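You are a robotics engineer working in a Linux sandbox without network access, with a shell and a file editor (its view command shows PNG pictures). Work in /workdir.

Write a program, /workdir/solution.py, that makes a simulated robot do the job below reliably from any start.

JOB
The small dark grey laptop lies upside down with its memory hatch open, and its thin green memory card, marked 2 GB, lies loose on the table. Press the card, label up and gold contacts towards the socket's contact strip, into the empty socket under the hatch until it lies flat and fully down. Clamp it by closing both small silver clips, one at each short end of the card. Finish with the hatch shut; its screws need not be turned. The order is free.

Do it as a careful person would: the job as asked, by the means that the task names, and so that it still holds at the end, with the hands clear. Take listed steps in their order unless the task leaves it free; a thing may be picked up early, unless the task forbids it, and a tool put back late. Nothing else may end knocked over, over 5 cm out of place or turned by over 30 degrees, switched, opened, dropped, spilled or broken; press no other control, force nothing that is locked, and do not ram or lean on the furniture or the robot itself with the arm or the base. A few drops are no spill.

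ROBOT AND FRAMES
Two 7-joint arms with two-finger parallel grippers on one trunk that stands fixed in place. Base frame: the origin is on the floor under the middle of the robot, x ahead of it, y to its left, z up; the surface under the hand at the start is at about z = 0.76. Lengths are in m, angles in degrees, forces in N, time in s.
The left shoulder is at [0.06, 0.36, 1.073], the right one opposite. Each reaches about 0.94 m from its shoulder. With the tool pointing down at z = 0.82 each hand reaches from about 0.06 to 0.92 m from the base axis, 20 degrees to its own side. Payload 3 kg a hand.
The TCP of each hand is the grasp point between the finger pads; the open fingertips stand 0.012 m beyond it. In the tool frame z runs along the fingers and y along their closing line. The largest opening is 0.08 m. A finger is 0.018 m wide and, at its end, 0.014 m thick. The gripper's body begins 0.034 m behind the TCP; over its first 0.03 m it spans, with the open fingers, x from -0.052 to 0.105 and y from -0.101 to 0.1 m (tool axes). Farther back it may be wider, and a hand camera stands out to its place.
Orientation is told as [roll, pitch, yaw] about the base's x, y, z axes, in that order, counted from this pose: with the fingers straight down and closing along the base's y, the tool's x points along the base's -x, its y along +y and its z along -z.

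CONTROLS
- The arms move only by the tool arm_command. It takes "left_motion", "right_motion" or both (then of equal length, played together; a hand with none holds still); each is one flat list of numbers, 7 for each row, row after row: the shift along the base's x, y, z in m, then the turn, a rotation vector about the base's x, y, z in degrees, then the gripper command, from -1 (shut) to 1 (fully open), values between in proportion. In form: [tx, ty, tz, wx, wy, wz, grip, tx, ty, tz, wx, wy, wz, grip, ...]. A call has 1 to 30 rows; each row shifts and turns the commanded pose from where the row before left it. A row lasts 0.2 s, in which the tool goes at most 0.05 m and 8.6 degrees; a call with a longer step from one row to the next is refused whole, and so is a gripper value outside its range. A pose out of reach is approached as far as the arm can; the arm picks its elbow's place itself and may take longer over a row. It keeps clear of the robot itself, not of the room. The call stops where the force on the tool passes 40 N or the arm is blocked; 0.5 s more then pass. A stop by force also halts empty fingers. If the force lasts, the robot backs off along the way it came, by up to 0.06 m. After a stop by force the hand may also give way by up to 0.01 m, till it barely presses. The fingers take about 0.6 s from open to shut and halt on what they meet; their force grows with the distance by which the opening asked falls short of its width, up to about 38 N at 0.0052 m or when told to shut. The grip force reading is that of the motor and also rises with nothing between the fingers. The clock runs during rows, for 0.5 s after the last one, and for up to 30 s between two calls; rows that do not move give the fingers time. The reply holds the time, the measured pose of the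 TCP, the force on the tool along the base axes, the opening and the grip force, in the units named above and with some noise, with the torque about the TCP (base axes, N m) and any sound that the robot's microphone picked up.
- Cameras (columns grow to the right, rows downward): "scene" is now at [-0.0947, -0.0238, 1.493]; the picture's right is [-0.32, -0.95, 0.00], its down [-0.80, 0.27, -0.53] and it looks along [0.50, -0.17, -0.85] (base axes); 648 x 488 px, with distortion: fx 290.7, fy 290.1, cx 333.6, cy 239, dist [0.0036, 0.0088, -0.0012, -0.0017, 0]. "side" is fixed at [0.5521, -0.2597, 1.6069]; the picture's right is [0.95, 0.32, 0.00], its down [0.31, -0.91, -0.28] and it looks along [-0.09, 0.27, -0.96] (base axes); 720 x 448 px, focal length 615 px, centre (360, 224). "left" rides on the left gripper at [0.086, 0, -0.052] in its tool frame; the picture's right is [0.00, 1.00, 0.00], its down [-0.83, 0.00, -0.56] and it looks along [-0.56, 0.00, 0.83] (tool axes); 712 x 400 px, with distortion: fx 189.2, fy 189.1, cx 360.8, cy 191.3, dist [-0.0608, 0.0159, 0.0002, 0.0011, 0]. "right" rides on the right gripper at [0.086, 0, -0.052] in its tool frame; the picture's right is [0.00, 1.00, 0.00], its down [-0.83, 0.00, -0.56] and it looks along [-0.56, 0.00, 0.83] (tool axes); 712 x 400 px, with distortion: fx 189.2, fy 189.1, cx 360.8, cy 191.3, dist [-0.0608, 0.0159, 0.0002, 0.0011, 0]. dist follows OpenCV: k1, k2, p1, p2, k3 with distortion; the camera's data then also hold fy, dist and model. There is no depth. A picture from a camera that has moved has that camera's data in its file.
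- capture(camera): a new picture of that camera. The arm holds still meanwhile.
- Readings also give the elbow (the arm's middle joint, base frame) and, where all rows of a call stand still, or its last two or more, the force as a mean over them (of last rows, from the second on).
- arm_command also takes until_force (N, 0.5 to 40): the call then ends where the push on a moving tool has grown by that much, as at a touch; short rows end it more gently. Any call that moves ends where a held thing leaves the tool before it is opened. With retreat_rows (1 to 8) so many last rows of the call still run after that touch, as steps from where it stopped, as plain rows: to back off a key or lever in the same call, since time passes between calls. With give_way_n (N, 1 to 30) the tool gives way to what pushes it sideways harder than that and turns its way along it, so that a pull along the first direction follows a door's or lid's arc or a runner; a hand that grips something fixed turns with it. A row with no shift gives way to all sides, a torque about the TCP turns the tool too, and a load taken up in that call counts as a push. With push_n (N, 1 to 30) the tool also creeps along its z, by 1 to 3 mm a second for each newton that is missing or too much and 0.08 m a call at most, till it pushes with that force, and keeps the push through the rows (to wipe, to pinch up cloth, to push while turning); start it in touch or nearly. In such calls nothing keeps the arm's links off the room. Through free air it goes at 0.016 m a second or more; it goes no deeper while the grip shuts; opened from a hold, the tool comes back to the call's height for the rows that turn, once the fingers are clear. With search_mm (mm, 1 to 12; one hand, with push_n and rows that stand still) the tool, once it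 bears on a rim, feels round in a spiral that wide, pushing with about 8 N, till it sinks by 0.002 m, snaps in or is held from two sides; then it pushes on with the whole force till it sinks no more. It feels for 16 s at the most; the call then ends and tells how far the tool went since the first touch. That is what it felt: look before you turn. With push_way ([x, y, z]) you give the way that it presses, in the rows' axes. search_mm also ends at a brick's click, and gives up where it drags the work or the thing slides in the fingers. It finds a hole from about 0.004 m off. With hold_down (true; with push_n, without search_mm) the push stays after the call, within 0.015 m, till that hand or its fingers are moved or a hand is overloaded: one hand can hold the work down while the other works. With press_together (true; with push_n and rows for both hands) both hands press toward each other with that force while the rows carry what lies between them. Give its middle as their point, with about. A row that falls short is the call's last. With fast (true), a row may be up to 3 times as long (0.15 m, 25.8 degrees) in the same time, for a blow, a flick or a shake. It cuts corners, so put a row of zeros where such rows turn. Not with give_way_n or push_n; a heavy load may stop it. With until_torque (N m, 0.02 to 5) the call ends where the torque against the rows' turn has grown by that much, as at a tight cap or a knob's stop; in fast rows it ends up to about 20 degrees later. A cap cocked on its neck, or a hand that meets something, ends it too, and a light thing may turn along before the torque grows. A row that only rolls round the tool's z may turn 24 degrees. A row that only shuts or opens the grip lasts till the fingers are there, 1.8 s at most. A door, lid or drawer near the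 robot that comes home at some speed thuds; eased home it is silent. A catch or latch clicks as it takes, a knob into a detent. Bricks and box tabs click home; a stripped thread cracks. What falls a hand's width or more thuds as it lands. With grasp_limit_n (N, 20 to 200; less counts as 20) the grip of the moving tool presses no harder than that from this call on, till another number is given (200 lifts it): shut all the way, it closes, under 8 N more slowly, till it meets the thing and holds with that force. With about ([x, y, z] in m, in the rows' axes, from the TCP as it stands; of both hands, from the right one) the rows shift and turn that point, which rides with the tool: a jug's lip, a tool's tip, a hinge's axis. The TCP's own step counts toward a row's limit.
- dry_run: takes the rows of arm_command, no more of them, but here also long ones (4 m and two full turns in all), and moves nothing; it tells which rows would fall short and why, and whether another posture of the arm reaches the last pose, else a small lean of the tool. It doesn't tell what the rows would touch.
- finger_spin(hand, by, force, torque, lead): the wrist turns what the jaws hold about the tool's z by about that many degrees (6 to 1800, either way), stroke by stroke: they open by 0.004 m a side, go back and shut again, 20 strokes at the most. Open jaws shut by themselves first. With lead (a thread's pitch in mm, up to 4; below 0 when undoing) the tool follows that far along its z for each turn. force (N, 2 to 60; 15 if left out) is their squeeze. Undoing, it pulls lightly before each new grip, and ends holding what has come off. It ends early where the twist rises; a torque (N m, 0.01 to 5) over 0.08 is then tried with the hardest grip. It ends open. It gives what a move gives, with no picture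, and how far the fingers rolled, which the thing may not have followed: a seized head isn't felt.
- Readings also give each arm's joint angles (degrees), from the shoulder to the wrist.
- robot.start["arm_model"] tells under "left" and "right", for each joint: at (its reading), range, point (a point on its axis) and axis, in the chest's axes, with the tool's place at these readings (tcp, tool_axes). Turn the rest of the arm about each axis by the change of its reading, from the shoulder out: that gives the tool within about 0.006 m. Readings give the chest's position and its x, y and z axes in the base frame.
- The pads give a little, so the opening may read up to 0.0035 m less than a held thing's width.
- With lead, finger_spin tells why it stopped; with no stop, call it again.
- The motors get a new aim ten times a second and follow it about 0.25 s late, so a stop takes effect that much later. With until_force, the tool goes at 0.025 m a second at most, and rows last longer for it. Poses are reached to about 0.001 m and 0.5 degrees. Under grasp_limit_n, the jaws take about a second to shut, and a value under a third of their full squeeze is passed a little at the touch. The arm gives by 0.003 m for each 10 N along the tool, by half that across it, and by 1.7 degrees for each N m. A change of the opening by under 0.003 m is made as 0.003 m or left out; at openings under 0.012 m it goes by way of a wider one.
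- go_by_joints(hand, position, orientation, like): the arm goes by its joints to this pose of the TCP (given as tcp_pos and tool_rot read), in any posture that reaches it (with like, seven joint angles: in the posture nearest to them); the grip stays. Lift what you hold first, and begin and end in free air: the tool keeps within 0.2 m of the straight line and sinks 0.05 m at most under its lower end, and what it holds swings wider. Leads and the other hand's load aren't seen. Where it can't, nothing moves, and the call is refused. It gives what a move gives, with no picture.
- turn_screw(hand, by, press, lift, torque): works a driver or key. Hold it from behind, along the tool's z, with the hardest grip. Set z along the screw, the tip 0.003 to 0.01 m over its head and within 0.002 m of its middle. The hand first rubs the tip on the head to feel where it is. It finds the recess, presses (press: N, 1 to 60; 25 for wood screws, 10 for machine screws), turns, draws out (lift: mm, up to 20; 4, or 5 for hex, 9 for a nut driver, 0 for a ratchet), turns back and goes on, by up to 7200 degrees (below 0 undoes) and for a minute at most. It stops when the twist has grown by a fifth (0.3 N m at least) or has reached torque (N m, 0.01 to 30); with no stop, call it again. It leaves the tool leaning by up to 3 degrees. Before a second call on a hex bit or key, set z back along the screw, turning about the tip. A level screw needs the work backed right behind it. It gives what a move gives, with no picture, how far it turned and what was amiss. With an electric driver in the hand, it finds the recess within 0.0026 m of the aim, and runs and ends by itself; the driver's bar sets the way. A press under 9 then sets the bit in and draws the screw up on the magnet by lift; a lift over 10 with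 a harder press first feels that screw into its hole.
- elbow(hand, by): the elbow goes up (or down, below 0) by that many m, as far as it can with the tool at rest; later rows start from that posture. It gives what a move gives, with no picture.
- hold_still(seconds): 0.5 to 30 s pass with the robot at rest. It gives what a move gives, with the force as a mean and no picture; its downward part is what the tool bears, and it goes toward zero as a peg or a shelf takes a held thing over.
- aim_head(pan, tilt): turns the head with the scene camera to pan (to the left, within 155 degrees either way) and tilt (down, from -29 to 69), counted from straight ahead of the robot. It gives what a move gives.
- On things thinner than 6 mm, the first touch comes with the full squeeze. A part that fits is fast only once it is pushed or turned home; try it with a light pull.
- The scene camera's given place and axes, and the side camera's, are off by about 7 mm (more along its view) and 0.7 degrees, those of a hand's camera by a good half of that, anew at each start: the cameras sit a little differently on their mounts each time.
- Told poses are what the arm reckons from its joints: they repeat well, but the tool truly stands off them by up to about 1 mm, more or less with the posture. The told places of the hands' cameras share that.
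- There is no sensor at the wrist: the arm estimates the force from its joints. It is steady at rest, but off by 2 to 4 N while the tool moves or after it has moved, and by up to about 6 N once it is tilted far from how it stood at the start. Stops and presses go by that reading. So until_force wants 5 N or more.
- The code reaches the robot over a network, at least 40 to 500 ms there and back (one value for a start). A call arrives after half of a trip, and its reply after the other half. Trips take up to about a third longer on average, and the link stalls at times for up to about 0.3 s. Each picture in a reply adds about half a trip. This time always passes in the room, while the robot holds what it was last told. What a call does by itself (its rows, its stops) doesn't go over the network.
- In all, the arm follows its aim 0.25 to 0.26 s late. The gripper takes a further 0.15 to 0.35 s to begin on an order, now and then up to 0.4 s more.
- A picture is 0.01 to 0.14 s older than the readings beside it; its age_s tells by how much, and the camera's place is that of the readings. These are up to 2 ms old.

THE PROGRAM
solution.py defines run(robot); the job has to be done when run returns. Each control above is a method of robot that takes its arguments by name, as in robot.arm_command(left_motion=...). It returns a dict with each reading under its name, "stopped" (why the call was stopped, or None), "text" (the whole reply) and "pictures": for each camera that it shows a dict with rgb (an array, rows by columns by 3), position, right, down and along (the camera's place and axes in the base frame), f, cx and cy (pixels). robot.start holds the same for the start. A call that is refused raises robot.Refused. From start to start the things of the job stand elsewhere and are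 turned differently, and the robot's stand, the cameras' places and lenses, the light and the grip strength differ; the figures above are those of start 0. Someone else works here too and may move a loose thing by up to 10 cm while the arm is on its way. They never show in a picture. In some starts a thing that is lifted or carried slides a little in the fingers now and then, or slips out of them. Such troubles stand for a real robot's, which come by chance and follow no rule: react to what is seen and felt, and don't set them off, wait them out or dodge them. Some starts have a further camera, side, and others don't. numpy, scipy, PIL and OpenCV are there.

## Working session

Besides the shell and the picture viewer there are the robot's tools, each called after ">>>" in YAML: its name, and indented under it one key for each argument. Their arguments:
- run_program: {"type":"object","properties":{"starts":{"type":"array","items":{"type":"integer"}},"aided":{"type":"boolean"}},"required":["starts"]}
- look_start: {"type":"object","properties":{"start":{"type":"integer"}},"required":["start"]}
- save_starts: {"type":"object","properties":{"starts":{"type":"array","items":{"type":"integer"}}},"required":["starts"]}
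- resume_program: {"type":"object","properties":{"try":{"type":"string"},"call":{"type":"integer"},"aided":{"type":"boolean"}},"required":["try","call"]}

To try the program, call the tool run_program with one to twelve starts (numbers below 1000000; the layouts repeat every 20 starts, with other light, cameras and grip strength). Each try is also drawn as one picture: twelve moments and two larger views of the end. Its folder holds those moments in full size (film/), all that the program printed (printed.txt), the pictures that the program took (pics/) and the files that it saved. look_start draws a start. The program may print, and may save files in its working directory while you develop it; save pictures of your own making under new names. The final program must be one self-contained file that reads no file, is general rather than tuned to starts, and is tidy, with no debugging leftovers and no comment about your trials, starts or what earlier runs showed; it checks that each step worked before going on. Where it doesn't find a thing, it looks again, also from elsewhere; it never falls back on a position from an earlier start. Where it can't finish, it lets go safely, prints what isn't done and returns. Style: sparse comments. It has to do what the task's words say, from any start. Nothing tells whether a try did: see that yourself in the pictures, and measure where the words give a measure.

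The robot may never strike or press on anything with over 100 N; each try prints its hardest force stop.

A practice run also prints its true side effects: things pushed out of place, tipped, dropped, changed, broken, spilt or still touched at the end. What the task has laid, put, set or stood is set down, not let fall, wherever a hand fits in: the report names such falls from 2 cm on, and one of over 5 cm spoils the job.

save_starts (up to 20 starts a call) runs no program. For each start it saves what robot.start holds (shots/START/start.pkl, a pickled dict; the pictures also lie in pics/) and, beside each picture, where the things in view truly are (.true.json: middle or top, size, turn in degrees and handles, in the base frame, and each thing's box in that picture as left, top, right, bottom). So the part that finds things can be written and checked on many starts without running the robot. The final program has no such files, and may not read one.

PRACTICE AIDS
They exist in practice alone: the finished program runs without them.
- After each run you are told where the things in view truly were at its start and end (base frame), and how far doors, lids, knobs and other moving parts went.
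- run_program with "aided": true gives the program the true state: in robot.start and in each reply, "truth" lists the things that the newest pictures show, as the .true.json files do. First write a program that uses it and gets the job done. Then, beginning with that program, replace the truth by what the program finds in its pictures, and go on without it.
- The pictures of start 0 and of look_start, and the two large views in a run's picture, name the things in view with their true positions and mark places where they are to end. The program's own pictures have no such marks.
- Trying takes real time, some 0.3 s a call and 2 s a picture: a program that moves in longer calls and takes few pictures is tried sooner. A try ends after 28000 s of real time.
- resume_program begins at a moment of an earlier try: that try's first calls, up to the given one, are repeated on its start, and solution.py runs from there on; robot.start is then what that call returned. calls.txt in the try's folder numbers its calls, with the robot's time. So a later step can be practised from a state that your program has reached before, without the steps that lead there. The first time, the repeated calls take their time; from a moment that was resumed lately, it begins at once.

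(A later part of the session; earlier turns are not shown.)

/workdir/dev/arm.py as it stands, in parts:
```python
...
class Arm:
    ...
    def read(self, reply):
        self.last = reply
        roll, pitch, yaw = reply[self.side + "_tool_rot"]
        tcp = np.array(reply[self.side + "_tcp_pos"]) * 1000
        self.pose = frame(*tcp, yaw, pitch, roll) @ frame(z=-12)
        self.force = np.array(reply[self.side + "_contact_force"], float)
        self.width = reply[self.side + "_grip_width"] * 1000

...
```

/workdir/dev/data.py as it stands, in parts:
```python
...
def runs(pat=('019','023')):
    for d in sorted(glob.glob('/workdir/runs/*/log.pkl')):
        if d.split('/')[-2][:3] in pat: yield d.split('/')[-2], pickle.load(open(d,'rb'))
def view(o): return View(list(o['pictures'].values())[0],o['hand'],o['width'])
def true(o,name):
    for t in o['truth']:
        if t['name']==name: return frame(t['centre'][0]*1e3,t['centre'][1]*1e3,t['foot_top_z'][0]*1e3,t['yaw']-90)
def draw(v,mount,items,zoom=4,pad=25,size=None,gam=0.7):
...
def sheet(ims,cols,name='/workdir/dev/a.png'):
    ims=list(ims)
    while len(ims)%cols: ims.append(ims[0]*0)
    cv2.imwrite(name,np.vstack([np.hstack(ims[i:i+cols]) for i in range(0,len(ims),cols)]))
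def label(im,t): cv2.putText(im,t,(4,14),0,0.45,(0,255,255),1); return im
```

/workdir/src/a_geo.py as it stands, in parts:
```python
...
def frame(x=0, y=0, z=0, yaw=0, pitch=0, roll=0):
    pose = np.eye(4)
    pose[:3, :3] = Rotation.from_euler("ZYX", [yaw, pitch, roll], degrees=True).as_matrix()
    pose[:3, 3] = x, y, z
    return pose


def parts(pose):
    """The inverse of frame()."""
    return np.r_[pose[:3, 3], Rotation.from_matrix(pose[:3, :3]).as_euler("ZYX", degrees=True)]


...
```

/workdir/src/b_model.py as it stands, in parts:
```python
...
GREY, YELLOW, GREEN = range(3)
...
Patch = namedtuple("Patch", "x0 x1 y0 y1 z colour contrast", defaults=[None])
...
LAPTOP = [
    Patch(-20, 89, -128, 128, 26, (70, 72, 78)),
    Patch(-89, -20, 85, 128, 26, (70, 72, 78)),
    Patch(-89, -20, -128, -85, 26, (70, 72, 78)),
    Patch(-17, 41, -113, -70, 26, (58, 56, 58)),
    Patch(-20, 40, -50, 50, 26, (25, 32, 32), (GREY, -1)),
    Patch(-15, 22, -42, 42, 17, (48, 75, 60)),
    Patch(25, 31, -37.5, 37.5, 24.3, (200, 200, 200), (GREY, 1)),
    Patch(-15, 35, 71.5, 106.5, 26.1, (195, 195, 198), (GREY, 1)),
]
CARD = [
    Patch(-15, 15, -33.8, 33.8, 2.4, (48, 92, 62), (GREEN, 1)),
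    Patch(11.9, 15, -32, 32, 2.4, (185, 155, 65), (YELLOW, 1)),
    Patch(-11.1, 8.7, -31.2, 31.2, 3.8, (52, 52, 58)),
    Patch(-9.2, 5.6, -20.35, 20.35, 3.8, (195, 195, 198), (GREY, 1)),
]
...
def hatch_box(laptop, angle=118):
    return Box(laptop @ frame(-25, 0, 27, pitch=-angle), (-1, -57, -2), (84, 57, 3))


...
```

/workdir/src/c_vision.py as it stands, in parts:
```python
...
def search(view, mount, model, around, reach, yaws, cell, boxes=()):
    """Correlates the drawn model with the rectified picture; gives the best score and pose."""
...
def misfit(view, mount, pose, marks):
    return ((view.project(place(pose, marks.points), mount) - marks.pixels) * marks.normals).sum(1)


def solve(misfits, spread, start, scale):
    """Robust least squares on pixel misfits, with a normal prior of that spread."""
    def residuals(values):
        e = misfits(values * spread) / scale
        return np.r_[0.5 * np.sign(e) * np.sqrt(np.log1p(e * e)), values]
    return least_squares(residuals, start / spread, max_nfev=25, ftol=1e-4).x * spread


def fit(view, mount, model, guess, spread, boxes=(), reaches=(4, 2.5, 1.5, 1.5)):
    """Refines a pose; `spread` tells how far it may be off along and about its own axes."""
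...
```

```bash
cd /workdir && cat dev/data.py dev/arm.py dev/a1.py dev/t2.py
```

```text
import pickle, glob, re, sys, time
exec(''.join(open('/workdir/src/'+f).read() for f in ('a_geo.py','b_model.py','c_vision.py')))
np.set_printoptions(precision=2,suppress=True,linewidth=220)
def runs(pat=('019','023')):
    for d in sorted(glob.glob('/workdir/runs/*/log.pkl')):
        if d.split('/')[-2][:3] in pat: yield d.split('/')[-2], pickle.load(open(d,'rb'))
def view(o): return View(list(o['pictures'].values())[0],o['hand'],o['width'])
def true(o,name):
    for t in o['truth']:
        if t['name']==name: return frame(t['centre'][0]*1e3,t['centre'][1]*1e3,t['foot_top_z'][0]*1e3,t['yaw']-90)
def draw(v,mount,items,zoom=4,pad=25,size=None,gam=0.7):
    im=(255*(v.picture['rgb'][:,:,::-1]/255.)**gam).astype(np.uint8)
    uv=np.vstack([v.project(place(pose,[[x,y,p.z] for p in model if p.contrast for x in (p.x0,p.x1) for y in (p.y0,p.y1)]),mount) for model,pose,marks in items])
    c=(uv.min(0)+uv.max(0))/2; w,h=size or (620,330)
    zoom=min(w/(np.ptp(uv[:,0])+pad),h/(np.ptp(uv[:,1])+pad))
    M=np.array([[zoom,0,w/2-zoom*c[0]],[0,zoom,h/2-zoom*c[1]]])
    im=cv2.warpAffine(im,M,(w,h),flags=cv2.INTER_CUBIC)
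    T=lambda q:(np.asarray(q)*zoom+M[:,2])
    for model,pose,marks in items:
        for p in model:
            if p.contrast:
                for x in (p.x0,p.x1):
                    for y in (p.y0,p.y1):
                        q=T(v.project(place(pose,[x,y,p.z]),mount)); cv2.drawMarker(im,(int(round(q[0])),int(round(q[1]))),(255,0,255),0,7)
        if marks is not None:
            e=misfit(v,mount,pose,marks)
            for q,r in zip(T(marks.pixels),e): cv2.circle(im,(int(round(q[0])),int(round(q[1]))),1,(0,255,0) if abs(r)<0.6 else (0,0,255),-1)
    return im
def sheet(ims,cols,name='/workdir/dev/a.png'):
    ims=list(ims)
    while len(ims)%cols: ims.append(ims[0]*0)
    cv2.imwrite(name,np.vstack([np.hstack(ims[i:i+cols]) for i in range(0,len(ims),cols)]))
def label(im,t): cv2.putText(im,t,(4,14),0,0.45,(0,255,255),1); return im
import numpy as np
import cv2
from scipy.optimize import least_squares
from scipy.spatial.transform import Rotation as Rot

def frame(x=0, y=0, z=0, yaw=0, pitch=0, roll=0):
    T = np.eye(4)
    T[:3, :3] = Rot.from_euler("xyz", [roll, pitch, yaw], degrees=True).as_matrix()
    T[:3, 3] = x, y, z
    return T

inv = np.linalg.inv

def angles(T):
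    return Rot.from_matrix(T[:3, :3]).as_euler("xyz", degrees=True)

class Arm:
    def __init__(self, robot, side):
        self.robot, self.side = robot, side
        self.heard = ""
        self.read(robot.start)
        self.aim = self.pose.copy()
        self.grip = float(np.clip(self.width / 40 - 1, -1, 1))

    def read(self, reply):
        self.last = reply
        roll, pitch, yaw = reply[self.side + "_tool_rot"]
        tcp = np.array(reply[self.side + "_tcp_pos"]) * 1000
        self.pose = frame(*tcp, yaw, pitch, roll) @ frame(z=-12)
        self.force = np.array(reply[self.side + "_contact_force"], float)
        self.width = reply[self.side + "_grip_width"] * 1000

    def move(self, *goals, step=40, rest=0, **options):
        rows, at = [], self.aim @ frame(z=12)
        for goal in goals:
            to = goal @ frame(z=12)
            shift = to[:3, 3] - at[:3, 3]
            turn = Rot.from_matrix(to[:3, :3] @ at[:3, :3].T).as_rotvec(degrees=True)
            n = int(np.ceil(max(np.linalg.norm(shift) / step, np.linalg.norm(turn) / 7.5, 1)))
            rows += [[*shift / n / 1000, *turn / n, self.grip]] * n
            at = to
        rows += [[0] * 6 + [self.grip]] * rest
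        for i in range(0, len(rows), 30):
            flat = [float(v) for row in rows[i:i + 30] for v in row]
            reply = self.robot.arm_command(**{self.side + "_motion": flat}, **options)
            self.read(reply)
            ex=[x for x in reply['text'].split('\n') if not x.startswith(('left','right','time','chest','head','truth'))]
            if ex: print('   >>',' | '.join(ex).replace('the force on the tool changed by as much as was asked; the commanded pose now lies on the row\'s line, as far along as the tool got','touch')[:300])
            self.heard += " ".join(s for s in reply["text"].split("\n") if s.startswith("heard"))
            if reply["stopped"]:
                self.aim = self.pose.copy()
                return False
        self.aim = at @ frame(z=-12)
        return True

    def shift(self, d, **options):
        return self.move(frame(*d) @ self.aim, **options)

    def jaws(self, width, rest=4, **options):
        self.grip = float(np.clip(width / 40 - 1, -1, 1))
        return self.move(rest=rest, **options)
import pickle
np.set_printoptions(precision=2,suppress=True,linewidth=200)
def truth(o,name):
    for t in o.get('truth',[]):
        if t['name']==name: return t
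def tell(o):
    r=[]
    for t in o.get('truth',[]):
        if 'memory' in t['name'] or 'laptop' in t['name']:
            r.append(t['name'].replace('memory ','')+' '+(str(t['now']) if 'now' in t else f"{t['centre']} y{t['yaw']} t{t['tilt']}"))
    return ' | '.join(r)
def run(robot):
    log=[]
    import sys; out=sys.stdout; sys.stdout=open('verbose.txt','w')
    try: job(robot,log)
    finally:
        pickle.dump(log,open('log.pkl','wb')); sys.stdout.close(); sys.stdout=out
def job(robot,log):
    a=Arm(robot,'right'); l=Arm(robot,'left')
    S={'L':np.eye(4)}
    def say(n):
        P=inv(S['L'])@a.pose
        print(n,'t',a.last['time'],P[:3,3],angles(P),'F',a.force,'w',round(a.width,1))
    def snap(n):
        o=robot.capture(camera='right'); o['hand']=a.pose.copy(); o['width']=a.width; log.append((n,o)); say(n); print('       ',tell(o)); return o
    def pose(o,name):
        t=truth(o,name)
        return None if t is None else frame(t['centre'][0]*1e3,t['centre'][1]*1e3,t['foot_top_z'][0]*1e3,t['yaw']-90)
    def settle(goal,n=6):
        for i in range(n):
            e=goal[:3,3]-a.pose[:3,3]
            if abs(e[1])<0.15 and np.all(abs(e)<0.45): break
            a.shift(e*0.8,rest=1)
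    def press(most,word):
        start=a.aim.copy(); f0=a.force.copy(); a.heard=''
        for i in range(8):
            f=a.force-f0
            if f[2]>most or word in a.heard: break
            a.shift([np.clip(f[0]*0.4,-1,1),np.clip(f[1]*0.4,-1,1),-2],rest=2); say('press')
        a.move(frame(z=1)@start,step=3)
    l.move(frame(450,450,1110))
    a.move(frame(540,0,1020,0,15),rest=1); o=snap('survey')
    L=S['L']=pose(o,'small laptop')
    for yaw,pitch,x,y in ((0,35,50,0),(65,15,55,75),(-65,15,55,-75),(0,0,110,0)):
        a.move(L@frame(x,y,115,yaw,pitch),rest=1); o=snap('cal')
    a.move(L@frame(90,0,80),L@frame(90,0,40),rest=1); o=snap('top')
    a.move(L@frame(90,0,125),L@frame(-100,30,125,0,10),rest=1); o=snap('cardfar')
    for k in range(3):
        C=pose(o,'memory module')
        a.move(C@frame(-8,0,125),C@frame(-8,0,30),rest=1); o=snap('cardnear')
        if np.allclose(pose(o,'memory module'),C): break
        a.shift([0,0,95])
    a.move(C@frame(-8,0,6),rest=1)
    a.shift([0,0,-10],step=0.7,until_force=5); say('touch')
    a.shift([0,0,0.5],rest=1); say('up')
    a.jaws(72); a.jaws(0,rest=7,grasp_limit_n=20); snap('gripped')
    a.shift([0,0,15],step=5,rest=1); snap('lifted')
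    a.shift([0,0,100]); a.move(L@frame(20,0,125,0,25),rest=1); o=snap('carried')
    if a.width<60: return
    L=S['L']=pose(o,'small laptop')
    a.move(L@frame(8,0,55,0,25),rest=1); snap('hover1')
    foot=frame(23,0,-0.4)
    def at(x,y,z,roll=0): return L@frame(x,y,z,roll=roll)@frame(pitch=25)@inv(foot)
    a.move(at(15,0,33),step=6,rest=1); snap('hover2')
    a.move(at(19.5,1.6,28,3),step=6,rest=1); snap('hover3')
    a.move(at(19.5,1.6,23.3,3),step=0.7,rest=1,until_force=6); say('dipped')
    a.move(at(19.5,-1.8,23.3,3),step=0.7,rest=1); say('side')
    a.move(at(19.5,-1.8,21.3,0),step=0.5,rest=1,until_force=6); snap('level')
    a.move(at(19.5,-1.0,21.3,0),at(23.3,-1.0,21.3,0),step=0.7,rest=1); snap('low')
    a.jaws(71.5,rest=5); say('released')
    a.shift([4,0,14],step=4,rest=1); snap('up')
    a.jaws(0,rest=5)
    a.move(L@frame(0,0,33,0,20),rest=1); a.heard=''
    a.shift([0,0,-10],step=0.5,until_force=5); say('touch')
    if 'snap' not in a.heard:
        a.shift([2,0,-0.8],step=0.5,rest=1); say('dragged')
        if 'snap' not in a.heard: press(28,'snap')
    a.shift([0,0,12],step=4)
    a.jaws(80); o=snap('pressed')
    a.grip=0; L=L@frame(0,-0.7,0)
    for s in (-1,1):
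        a.move(L@frame(-5.5,s*24,40,0,15),L@frame(-5.5,s*24,33,0,15),rest=1)
        a.shift([0,0,-10],step=0.5,until_force=5); say('touch'); a.heard=''
        z=a.pose[2,3]-L[2,3]
        a.move(L@frame(-5.5,s*24,z,0,15),L@frame(-5.5,s*11.5,z,0,15),step=1,rest=2); say('swept')
        if 'click' not in a.heard: press(25,'click')
        a.shift([0,0,10],step=3)
    a.grip=1; a.move(L@frame(5,0,45,0,20),rest=3); snap('clipped')
    a.move(L@frame(90,0,70,0,15),L@frame(90,0,40),rest=1); snap('top2')
    a.grip=0.05
    a.move(L@frame(90,0,130),L@frame(-100,0,130),L@frame(-100,0,82))
    way=[]
    for ang in range(125,0,-8):
        t=np.radians(ang)
        x,z=-25+60*np.cos(t)-3*np.sin(t),27+60*np.sin(t)+3*np.cos(t)
        if ang>90: x=min(x,-25+80*np.cos(t)-3)
        way.append(L@frame(x-9,0,z))
    a.move(*way,step=5); say('arc')
    a.shift([0,0,-12],step=0.5,until_force=5); say('touch')
    a.shift([0,0,30],step=10)
    a.move(L@frame(70,0,80),rest=1); snap('end')
exec(open('/workdir/dev/data.py').read())
I=np.eye(4)
for name,log in runs():
    o=log[0][1]; v=view(o); L=true(o,'small laptop'); C=true(o,'memory module')
    t=time.time()
    s,P=search(v,I,LAPTOP,frame(520,0,760),300,np.arange(3,360,6),3)
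    t1=time.time()-t
    s0,P0=search(v,I,LAPTOP,frame(520,0,760),300,np.arange(45,320,6),3)
    t=time.time()
    sc,Q=search(v,I,CARD,frame(450,0,760),250,np.arange(5,360,10),1.5,[hatch_box(L)])
    t2=time.time()-t
    s2,Q2=search(v,I,CARD,frame(450,0,760),250,np.arange(5,360,10),1.5,[hatch_box(L),Box(C,(-25,-45,0),(25,45,10))])
    print(name,'%.2f (%.2f)'%(s,s0),parts(inv(L)@P)[[0,1,3]],'card %.2f (%.2f)'%(sc,s2),parts(inv(C)@Q)[[0,1,3]],parts(inv(L)@Q2)[[0,1,3]],'%.1f %.1f'%(t1,t2))
```

```bash
cd /workdir && cat > dev/t3.py <<'EOF'
exec(open('/workdir/dev/data.py').read())
I=np.eye(4)
ims=[]
for name,log in list(runs())[:3]:
    for n,o in log[1:6]:
        v=view(o); L=true(o,'small laptop')
        if L is None: L=true(log[0][1],'small laptop')
        best=max((search(v,I,LAPTOP,L@frame(z=dz),21,[0],1.5,[hatch_box(L)]) for dz in (-12,-6,0,6,12)),key=lambda b:b[0])
        P,m=fit(v,I,LAPTOP,best[1],(5,5,5,2,1,1),[hatch_box(L)])
        print(name,n,'%.2f'%best[0],parts(inv(L)@best[1]),parts(inv(L)@P),'%.2f'%m.share,len(m.points),'%.2f'%np.median(abs(misfit(v,I,P,m))))
        ims.append(label(draw(v,I,[(LAPTOP,P,m)],size=(500,300)),name+n))
sheet(ims,3)
EOF
python3 dev/t3.py
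```

```text
019_start0 cal 0.48 [-1.5  1.5  0.   0.   0.   0. ] [-1.39  1.43 -1.97  0.16  0.15 -1.3 ] 0.97 147 0.26
019_start0 cal 0.56 [-1.5 -1.5  0.   0.   0.   0. ] [-1.85 -0.44 -2.74  0.31  0.73 -1.39] 0.97 150 0.38
019_start0 cal 0.53 [ 1.5  1.5 -6.   0.   0.   0. ] [ 2.49  0.5  -3.63  0.06 -0.11 -0.63] 0.91 109 0.18
019_start0 cal 0.51 [ 1.5  1.5 -6.   0.   0.   0. ] [ 1.05  1.11 -2.08  0.21  0.18 -1.27] 0.98 120 0.16
019_start0 top 0.53 [ 1.5  1.5 -6.   0.   0.   0. ] [ 1.39  1.29 -2.79  0.14  0.19 -0.44] 0.88 122 0.20
019_start1 cal 0.53 [ 0. -9.  0.  0.  0.  0.] [ 0.7  -8.01  0.87  0.18 -0.1  -0.83] 0.83 137 0.25
019_start1 cal 0.60 [ 7.5 -4.5  0.   0.   0.   0. ] [ 7.41 -4.69  1.54  0.2   0.39 -1.24] 0.95 150 0.31
019_start1 cal 0.55 [-6. -3.  0.  0.  0.  0.] [-5.71 -3.14  0.31  0.41 -0.19 -0.69] 0.93 99 0.15
019_start1 cal 0.53 [ 0. -9.  0.  0.  0.  0.] [ 0.51 -8.65  0.96  0.41  0.02 -1.16] 0.93 120 0.13
019_start1 top 0.60 [ 0.  -7.5  0.   0.   0.   0. ] [ 0.35 -7.96  0.84  0.32 -0.15 -0.51] 0.87 117 0.15
019_start2 cal 0.64 [ 1.5 -3.  -6.   0.   0.   0. ] [ 1.28 -2.81 -4.99  0.24  0.27 -1.74] 0.95 145 0.29
019_start2 cal 0.66 [ 3.   1.5 -6.   0.   0.   0. ] [ 2.6   1.72 -3.98 -0.1   0.49 -1.5 ] 0.99 150 0.29
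019_start2 cal 0.62 [ 0. -3. -6.  0.  0.  0.] [ 0.03 -3.77 -4.18 -0.29  0.16 -1.02] 0.97 117 0.17
019_start2 cal 0.58 [ 4.5 -1.5 -6.   0.   0.   0. ] [ 4.46 -1.54 -2.19 -0.05  0.4  -1.36] 0.95 136 0.20
019_start2 top 0.63 [ 6.  0. -6.  0.  0.  0.] [ 4.78 -0.97 -2.49 -0.21  0.19 -0.77] 0.87 135 0.25
```

View /workdir/dev/a.png

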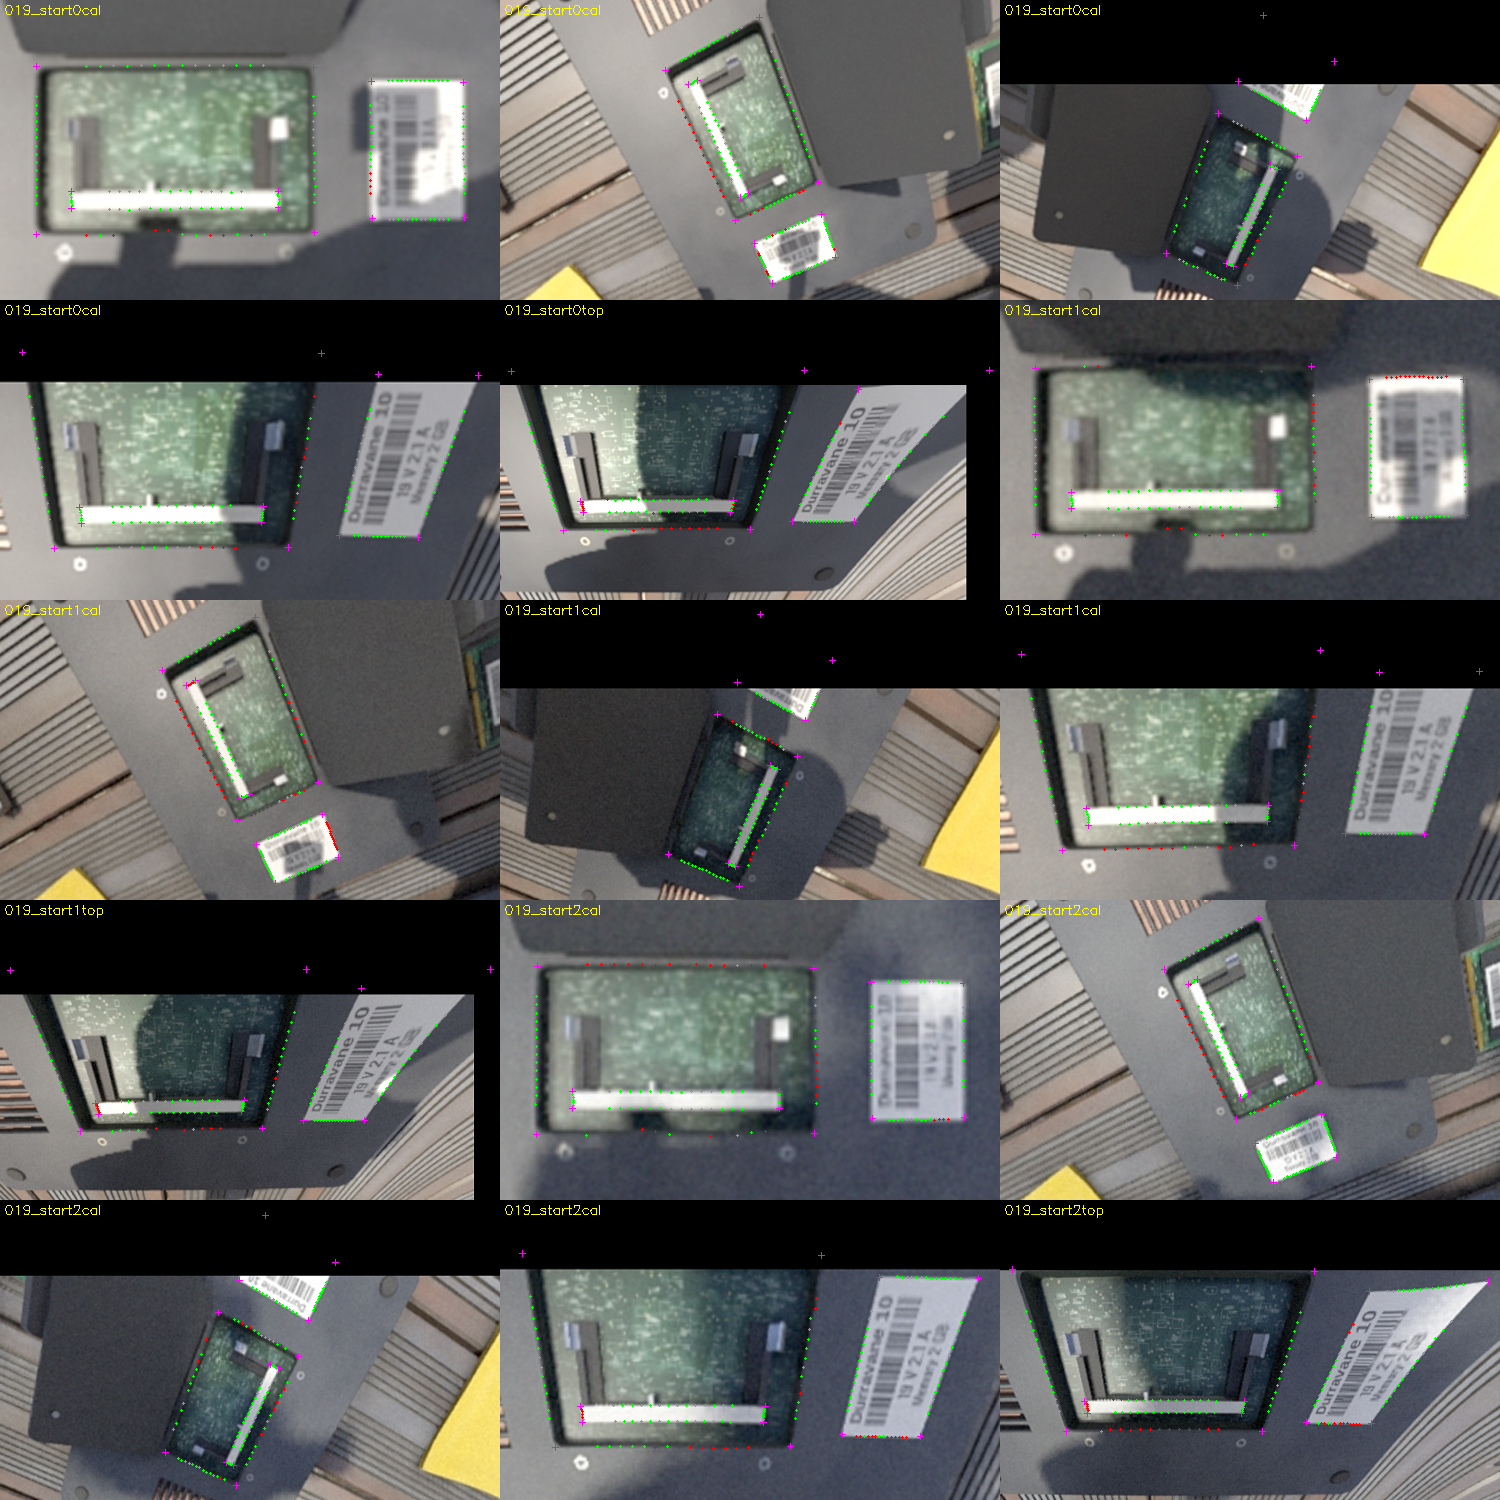

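```bash
cd /workdir && cat > dev/t4.py <<'EOF'
exec(open('/workdir/dev/data.py').read())
I=np.eye(4)
data=[]
for name,log in runs():
    L=true(log[0][1],'small laptop'); vs=[]
    for n,o in log[0:7]:
        v=view(o); Lo=true(o,'small laptop')
        if Lo is not None and not np.allclose(Lo,L,atol=0.05): continue
        best=max((search(v,I,LAPTOP,L@frame(z=dz),21,[0],1.5,[hatch_box(L)]) for dz in (-12,-6,0,6,12)),key=lambda b:b[0])
        P,m=fit(v,I,LAPTOP,best[1],(5,5,5,2,1,1),[hatch_box(L)])
        if m.share>0.5 and best[0]>0.35: vs.append((n,v,m))
    def mis(c):
        return np.concatenate([misfit(v,frame(*c[:6]),L@frame(*c[6:]),m) for n,v,m in vs])
    c=solve(mis,np.array([5,5,5,.6,.6,.6,10,10,1,2.]),np.zeros(10),3)
    c=solve(mis,np.array([5,5,5,.6,.6,.6,10,10,1,2.]),c,0.5)
    print(name,len(vs),c[:6],c[6:],'%.2f'%np.median(abs(mis(c))),[round(float(np.median(abs(misfit(v,frame(*c[:6]),L@frame(*c[6:]),m)))),2) for n,v,m in vs])
    data.append((name,L,c,vs))
for d in data:
    for n,v,m in d[3]: v.image=None; v.picture={k:x for k,x in v.picture.items() if k!='rgb'}
pickle.dump(data,open('/tmp/cal.pkl','wb'))
EOF
python3 dev/t4.py
```

```text
019_start0 7 [-2.83  0.6  -3.5   0.2   0.13 -0.32] [ 0.62 -0.9   0.01  0.12] 0.28 [0.19, 0.31, 0.38, 0.28, 0.33, 0.31, 0.16]
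019_start1 7 [ 6.59  0.66  0.63  0.55  0.06 -0.01] [ 1.28 -0.74  0.52 -0.04] 0.28 [0.25, 0.33, 0.38, 0.3, 0.21, 0.28, 0.25]
019_start2 7 [-0.22 -2.81 -5.71 -0.1   0.64 -0.41] [ 0.11 -0.29  0.44  0.25] 0.28 [0.2, 0.33, 0.34, 0.27, 0.27, 0.46, 0.21]
023_start10 7 [ 2.22  7.11 -7.99  0.16  0.62  0.51] [ 0.22 -0.79 -1.91  0.2 ] 0.30 [0.34, 0.34, 0.31, 0.32, 0.16, 0.25, 0.43]
023_start11 7 [ 2.5   4.32 -8.61  0.37 -0.06 -0.07] [0.37 0.69 0.95 0.29] 0.35 [0.31, 0.4, 0.48, 0.32, 0.32, 0.29, 0.21]
023_start13 7 [ 0.59  1.19  8.95 -0.42 -0.18  0.24] [ 0.67 -0.62 -0.76  0.19] 0.25 [0.18, 0.16, 0.3, 0.27, 0.24, 0.46, 0.25]
023_start14 7 [-4.07 -0.93 -9.25 -0.14  0.28 -0.43] [ 0.24 -0.67  0.59  0.29] 0.23 [0.18, 0.23, 0.27, 0.24, 0.3, 0.25, 0.17]
023_start16 7 [-2.34  2.47  0.47  0.34 -0.05  0.04] [ 0.24 -0.8  -0.08 -0.01] 0.20 [0.18, 0.18, 0.22, 0.16, 0.17, 0.23, 0.27]
023_start19 7 [-1.42  2.22 -7.35 -0.54 -0.21 -0.  ] [-0.86 -0.16 -0.71  0.03] 0.30 [0.46, 0.32, 0.27, 0.28, 0.27, 0.31, 0.28]
023_start3 7 [ 1.21  0.4  -5.48  0.11 -0.01 -0.2 ] [-0.05  0.34 -0.12  0.26] 0.30 [0.25, 0.28, 0.4, 0.26, 0.28, 0.36, 0.37]
023_start4 7 [-4.58 -2.11  7.09  0.22  0.25 -0.47] [ 0.2  -0.21  0.19  0.05] 0.27 [0.17, 0.33, 0.27, 0.29, 0.3, 0.31, 0.27]
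023_start5 7 [-2.   -0.98  3.53  0.04 -0.15 -0.38] [ 0.34 -0.33  0.48  0.24] 0.32 [0.23, 0.41, 0.44, 0.25, 0.36, 0.24, 0.29]
023_start6 7 [-2.13  0.63 -5.3  -0.05  0.17 -0.18] [ 0.21 -0.62  0.42  0.18] 0.39 [0.37, 0.41, 0.38, 0.42, 0.32, 0.44, 0.54]
023_start8 7 [-6.58  0.67 -2.83  0.05  0.16 -0.06] [0.07 0.11 0.22 0.23] 0.29 [0.27, 0.25, 0.34, 0.3, 0.17, 0.28, 0.36]
023_start9 7 [ 4.4   3.27 -2.65  0.5  -0.01  0.2 ] [0.62 0.13 0.18 0.  ] 0.25 [0.27, 0.26, 0.34, 0.21, 0.23, 0.27, 0.24]
```

```bash
cd /workdir && cat > dev/t5.py <<'EOF'
exec(open('/workdir/dev/data.py').read())
from scipy.sparse import lil_matrix
data=pickle.load(open('/tmp/cal.pkl','rb'))
pat=[p for p in LAPTOP if p.contrast]
def ids(pts):
    out=[]
    for q in pts:
        for k,p in enumerate(pat):
            if abs(q[2]-p.z)<1e-6:
                e=np.abs([q[0]-p.x0,q[0]-p.x1,q[1]-p.y0,q[1]-p.y1])
                if e.min()<1e-6: out.append((k,e.argmin())); break
    return np.array(out)
ID=[[ids(m.points) for n,v,m in d[3]] for d in data]
N=len(data); sp=np.array([5,5,5,.6,.6,.6,.5,.5,.4,.1])
def res_start(i,c,g):
    name,L,_,vs=data[i]; r=[]
    for (n,v,m),id in zip(vs,ID[i]):
        pts=m.points.copy(); G=g.reshape(len(pat),6)
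        pts[np.arange(len(pts)),id[:,1]//2]+=G[id[:,0],id[:,1]]
        pts[:,2]+=G[id[:,0],4]
        e=misfit(v,frame(*c[:6]),L@frame(*c[6:]),m._replace(points=pts))-G[id[:,0],5]
        r.append(e)
    return r
def res(x):
    g=x[10*N:]; r=[]
    for i in range(N):
        c=x[10*i:10*i+10]; e=np.concatenate(res_start(i,c,g))/0.4
        r.append(0.5*np.sign(e)*np.sqrt(np.log1p(e*e))); r.append(c/sp)
    r.append(g/2)
    return np.concatenate(r)
x0=np.r_[np.concatenate([d[2] for d in data]),np.zeros(6*len(pat))]
sz=[sum(len(m.points) for n,v,m in d[3])+10 for d in data]
S=lil_matrix((sum(sz)+6*len(pat),len(x0)),dtype=int); k=0
for i,s in enumerate(sz): S[k:k+s,10*i:10*i+10]=1; k+=s
S[:,10*N:]=1
from scipy.optimize._numdiff import approx_derivative, group_columns
S=S.tocsr(); gr=group_columns(S)
r=least_squares(res,x0,jac=lambda x: approx_derivative(res,x,method='2-point',abs_step=1e-5,sparsity=(S,gr)).toarray(),max_nfev=25)
g=r.x[10*N:]; print(g.reshape(-1,6))
for i in range(N):
    c=r.x[10*i:10*i+10]; e=res_start(i,c,g)
    print(data[i][0],c[:6],c[6:],np.array([np.median(abs(q)) for q in e]),'bias',np.array([np.median(np.concatenate(e)[np.concatenate(ID[i])[:,0]==k]) for k in range(3)]))
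EOF
time python3 dev/t5.py
```

```text
[[-0.32  0.58 -0.56  0.48 -0.98 -0.  ]
 [ 0.38  0.03  0.47 -0.14  0.21  0.34]
 [ 0.07 -0.19 -0.37 -1.52  0.56  0.38]]
019_start0 [-2.05  0.36 -3.27  0.12 -0.08 -0.35] [ 0.3  -0.56 -0.23  0.02] [0.16 0.18 0.16 0.26 0.2  0.24 0.13] bias [0.19 0.01 0.  ]
019_start1 [ 7.19  0.3   1.03  0.41 -0.07 -0.02] [ 0.92 -0.51  0.17 -0.04] [0.12 0.18 0.19 0.24 0.17 0.24 0.15] bias [ 0.12 -0.06  0.03]
019_start2 [-0.13 -2.98 -5.56 -0.09  0.6  -0.43] [-0.15 -0.01  0.13  0.05] [0.08 0.11 0.18 0.21 0.23 0.24 0.26] bias [ 0.09 -0.1  -0.09]
023_start10 [ 3.48  6.27 -9.31  0.19  0.34  0.25] [ 0.11 -0.26 -0.7  -0.04] [0.22 0.11 0.17 0.25 0.15 0.24 0.11] bias [-0.05  0.08  0.04]
023_start11 [ 2.92  3.98 -8.16  0.42 -0.22 -0.09] [0.04 0.86 0.61 0.1 ] [0.14 0.29 0.18 0.23 0.18 0.27 0.16] bias [-0.03  0.06  0.12]
023_start13 [ 0.82  1.24  8.89 -0.44 -0.25  0.24] [ 0.41 -0.39 -0.63  0.06] [0.22 0.27 0.21 0.26 0.14 0.25 0.25] bias [ 0.08 -0.17 -0.21]
023_start14 [-3.86 -0.98 -9.18 -0.1   0.22 -0.43] [-0.02 -0.28  0.38  0.03] [0.12 0.18 0.12 0.11 0.29 0.24 0.19] bias [-0.08 -0.05 -0.05]
023_start16 [-1.71  2.11 -0.14  0.28 -0.15 -0.06] [ 0.04 -0.22  0.01 -0.07] [0.14 0.26 0.2  0.2  0.17 0.23 0.21] bias [-0.08 -0.13 -0.16]
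023_start19 [-0.73  1.66 -7.76 -0.55 -0.33 -0.14] [-1.    0.3  -0.4  -0.02] [0.32 0.14 0.16 0.24 0.3  0.23 0.12] bias [-0.15  0.21  0.12]
023_start3 [ 1.27  0.52 -5.6   0.19 -0.06 -0.17] [-0.33  0.59 -0.04  0.01] [0.12 0.12 0.14 0.12 0.21 0.17 0.11] bias [ 0.07 -0.06  0.01]
023_start4 [-4.14 -2.22  7.29  0.19  0.11 -0.44] [-0.1  -0.06  0.01 -0.02] [0.18 0.22 0.13 0.3  0.15 0.13 0.12] bias [-0.01 -0.05 -0.12]
023_start5 [-1.67 -1.14  3.87  0.11 -0.28 -0.36] [ 0.07 -0.07  0.16  0.03] [0.13 0.29 0.18 0.27 0.17 0.15 0.16] bias [0.02 0.06 0.11]
023_start6 [-2.09  0.46 -5.13  0.05  0.12 -0.19] [-0.05 -0.33  0.11 -0.05] [0.22 0.17 0.12 0.25 0.21 0.13 0.33] bias [-0.08  0.16  0.13]
023_start8 [-6.09  0.57 -2.76  0.01  0.01 -0.07] [-0.24  0.35  0.14  0.11] [0.15 0.17 0.08 0.14 0.15 0.17 0.15] bias [-0.13  0.06  0.06]
023_start9 [ 4.89  2.34 -3.08  0.34 -0.09  0.  ] [ 0.18  0.52  0.26 -0.05] [0.18 0.14 0.19 0.19 0.29 0.28 0.26] bias [-0.13  0.1   0.02]
real	0m14.453s
user	0m20.090s
sys	0m0.274s
```

```bash
cd /workdir && python3 - <<'EOF'
s=open('src/b_model.py').read()
s=s.replace("Patch(-20, 40, -50, 50, 26, (25, 32, 32), (GREY, -1))","Patch(-20.3, 40.5, -50.5, 50.5, 25, (25, 32, 32), (GREY, -1))")
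s=s.replace("Patch(25, 31, -37.5, 37.5, 24.3, (200, 200, 200), (GREY, 1))","Patch(25.2, 31.2, -37.25, 37.5, 24.5, (200, 200, 200), (GREY, 1))")
s=s.replace("Patch(-15, 35, 71.5, 106.5, 26.1, (195, 195, 198), (GREY, 1))","Patch(-15.1, 35, 70.9, 105.2, 26.6, (195, 195, 198), (GREY, 1))")
open('src/b_model.py','w').write(s)
EOF
python3 dev/t4.py >/dev/null; python3 dev/t5.py | head -3
cat > dev/t6.py <<'EOF'
exec(open('/workdir/dev/data.py').read())
cal={d[0]:d for d in pickle.load(open('/tmp/cal.pkl','rb'))}
ims=[]
for name,log in runs():
    if name[-2:] in('16','19','t3'): continue
    M=frame(*cal[name][2][:6]); D=dict(log); L=cal[name][1]@frame(*cal[name][2][6:])
    out=name
    for n in ('cardfar','cardnear','gripped'):
        o=D[n]; v=view(o); C=true(o,'memory module')
        s,P=search(v,M,CARD,C,10,[0],1.0)
        P,m=fit(v,M,CARD,P,(3,3,0.3,5,0,0))
        out+=' | %.2f %s %.2f'%(s,parts(inv(C)@P)[:4],m.share)
        if len(ims)<15: ims.append(label(draw(v,M,[(CARD,P,m)],size=(500,300)),name+n))
    print(out)
sheet(ims,3)
EOF
python3 dev/t6.py
```

```text
[[-0.05 -0.01 -0.01  0.02 -0.24  0.09]
 [ 0.21 -0.15  0.2  -0.19  0.03  0.35]
 [ 0.16 -0.13  0.22 -0.15  0.03  0.36]]
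019_start0 | 0.76 [ 0.27 -0.61  0.11 -0.02] 0.80 | 0.76 [ 0.23 -0.22 -0.09 -0.02] 0.85 | 0.74 [ 0.42 -0.33 -0.19  0.82] 0.74
019_start1 | 0.78 [ 0.9   0.26  0.08 -0.78] 0.82 | 0.77 [ 1.19  0.35 -0.   -0.02] 0.79 | 0.72 [ 1.48 -0.29 -0.02 -0.06] 0.79
019_start2 | 0.78 [-0.38 -0.05  0.03 -0.47] 0.80 | 0.74 [ 0.39 -0.11  0.06 -0.31] 0.84 | 0.69 [ 0.52  0.11 -0.04  0.6 ] 0.76
023_start10 | 0.77 [ 0.41 -0.61  0.06  0.12] 0.96 | 0.71 [-0.16 -0.01 -0.1   0.62] 0.88 | 0.64 [ 0.15 -0.11 -0.3  -0.55] 0.83
023_start11 | 0.74 [-0.56  0.85  0.14  0.02] 0.76 | 0.71 [-0.06  1.26  0.34  0.15] 0.83 | 0.71 [ 0.33  1.45  0.21 -0.05] 0.78
023_start13 | 0.79 [ 0.45 -0.1  -0.13  0.12] 0.98 | 0.73 [-0.16 -0.08 -0.44  0.36] 0.88 | 0.68 [-0.73  0.26 -0.38  0.03] 0.71
023_start14 | 0.78 [ 0.28  0.04  0.1  -0.16] 0.96 | 0.74 [0.26 0.1  0.11 0.5 ] 0.92 | 0.69 [ 0.59  0.28  0.22 -0.21] 0.78
023_start4 | 0.78 [-0.13  0.07  0.06  0.53] 0.84 | 0.73 [-0.28 -0.37 -0.04  0.13] 0.92 | 0.65 [ 0.47  0.01 -0.07  0.41] 0.71
023_start5 | 0.80 [-0.21  0.07  0.08  0.42] 0.73 | 0.65 [ 0.01 -0.36  0.19  0.15] 0.85 | 0.66 [ 0.6  -0.55  0.29 -0.27] 0.70
023_start6 | 0.77 [-0.15 -0.65  0.14  0.6 ] 0.69 | 0.69 [-0.1  -0.31  0.42  0.35] 0.86 | 0.69 [ 0.36 -0.06  0.22  0.18] 0.71
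023_start8 | 0.79 [-0.65  0.17  0.06 -0.42] 0.87 | 0.76 [0.04 0.4  0.15 0.01] 0.80 | 0.75 [-0.02  0.96  0.09  0.2 ] 0.77
023_start9 | 0.79 [-0.07  1.52  0.17 -0.22] 0.90 | 0.76 [0.5  1.55 0.32 0.16] 0.86 | 0.68 [ 1.05  1.23  0.49 -0.34] 0.83
```

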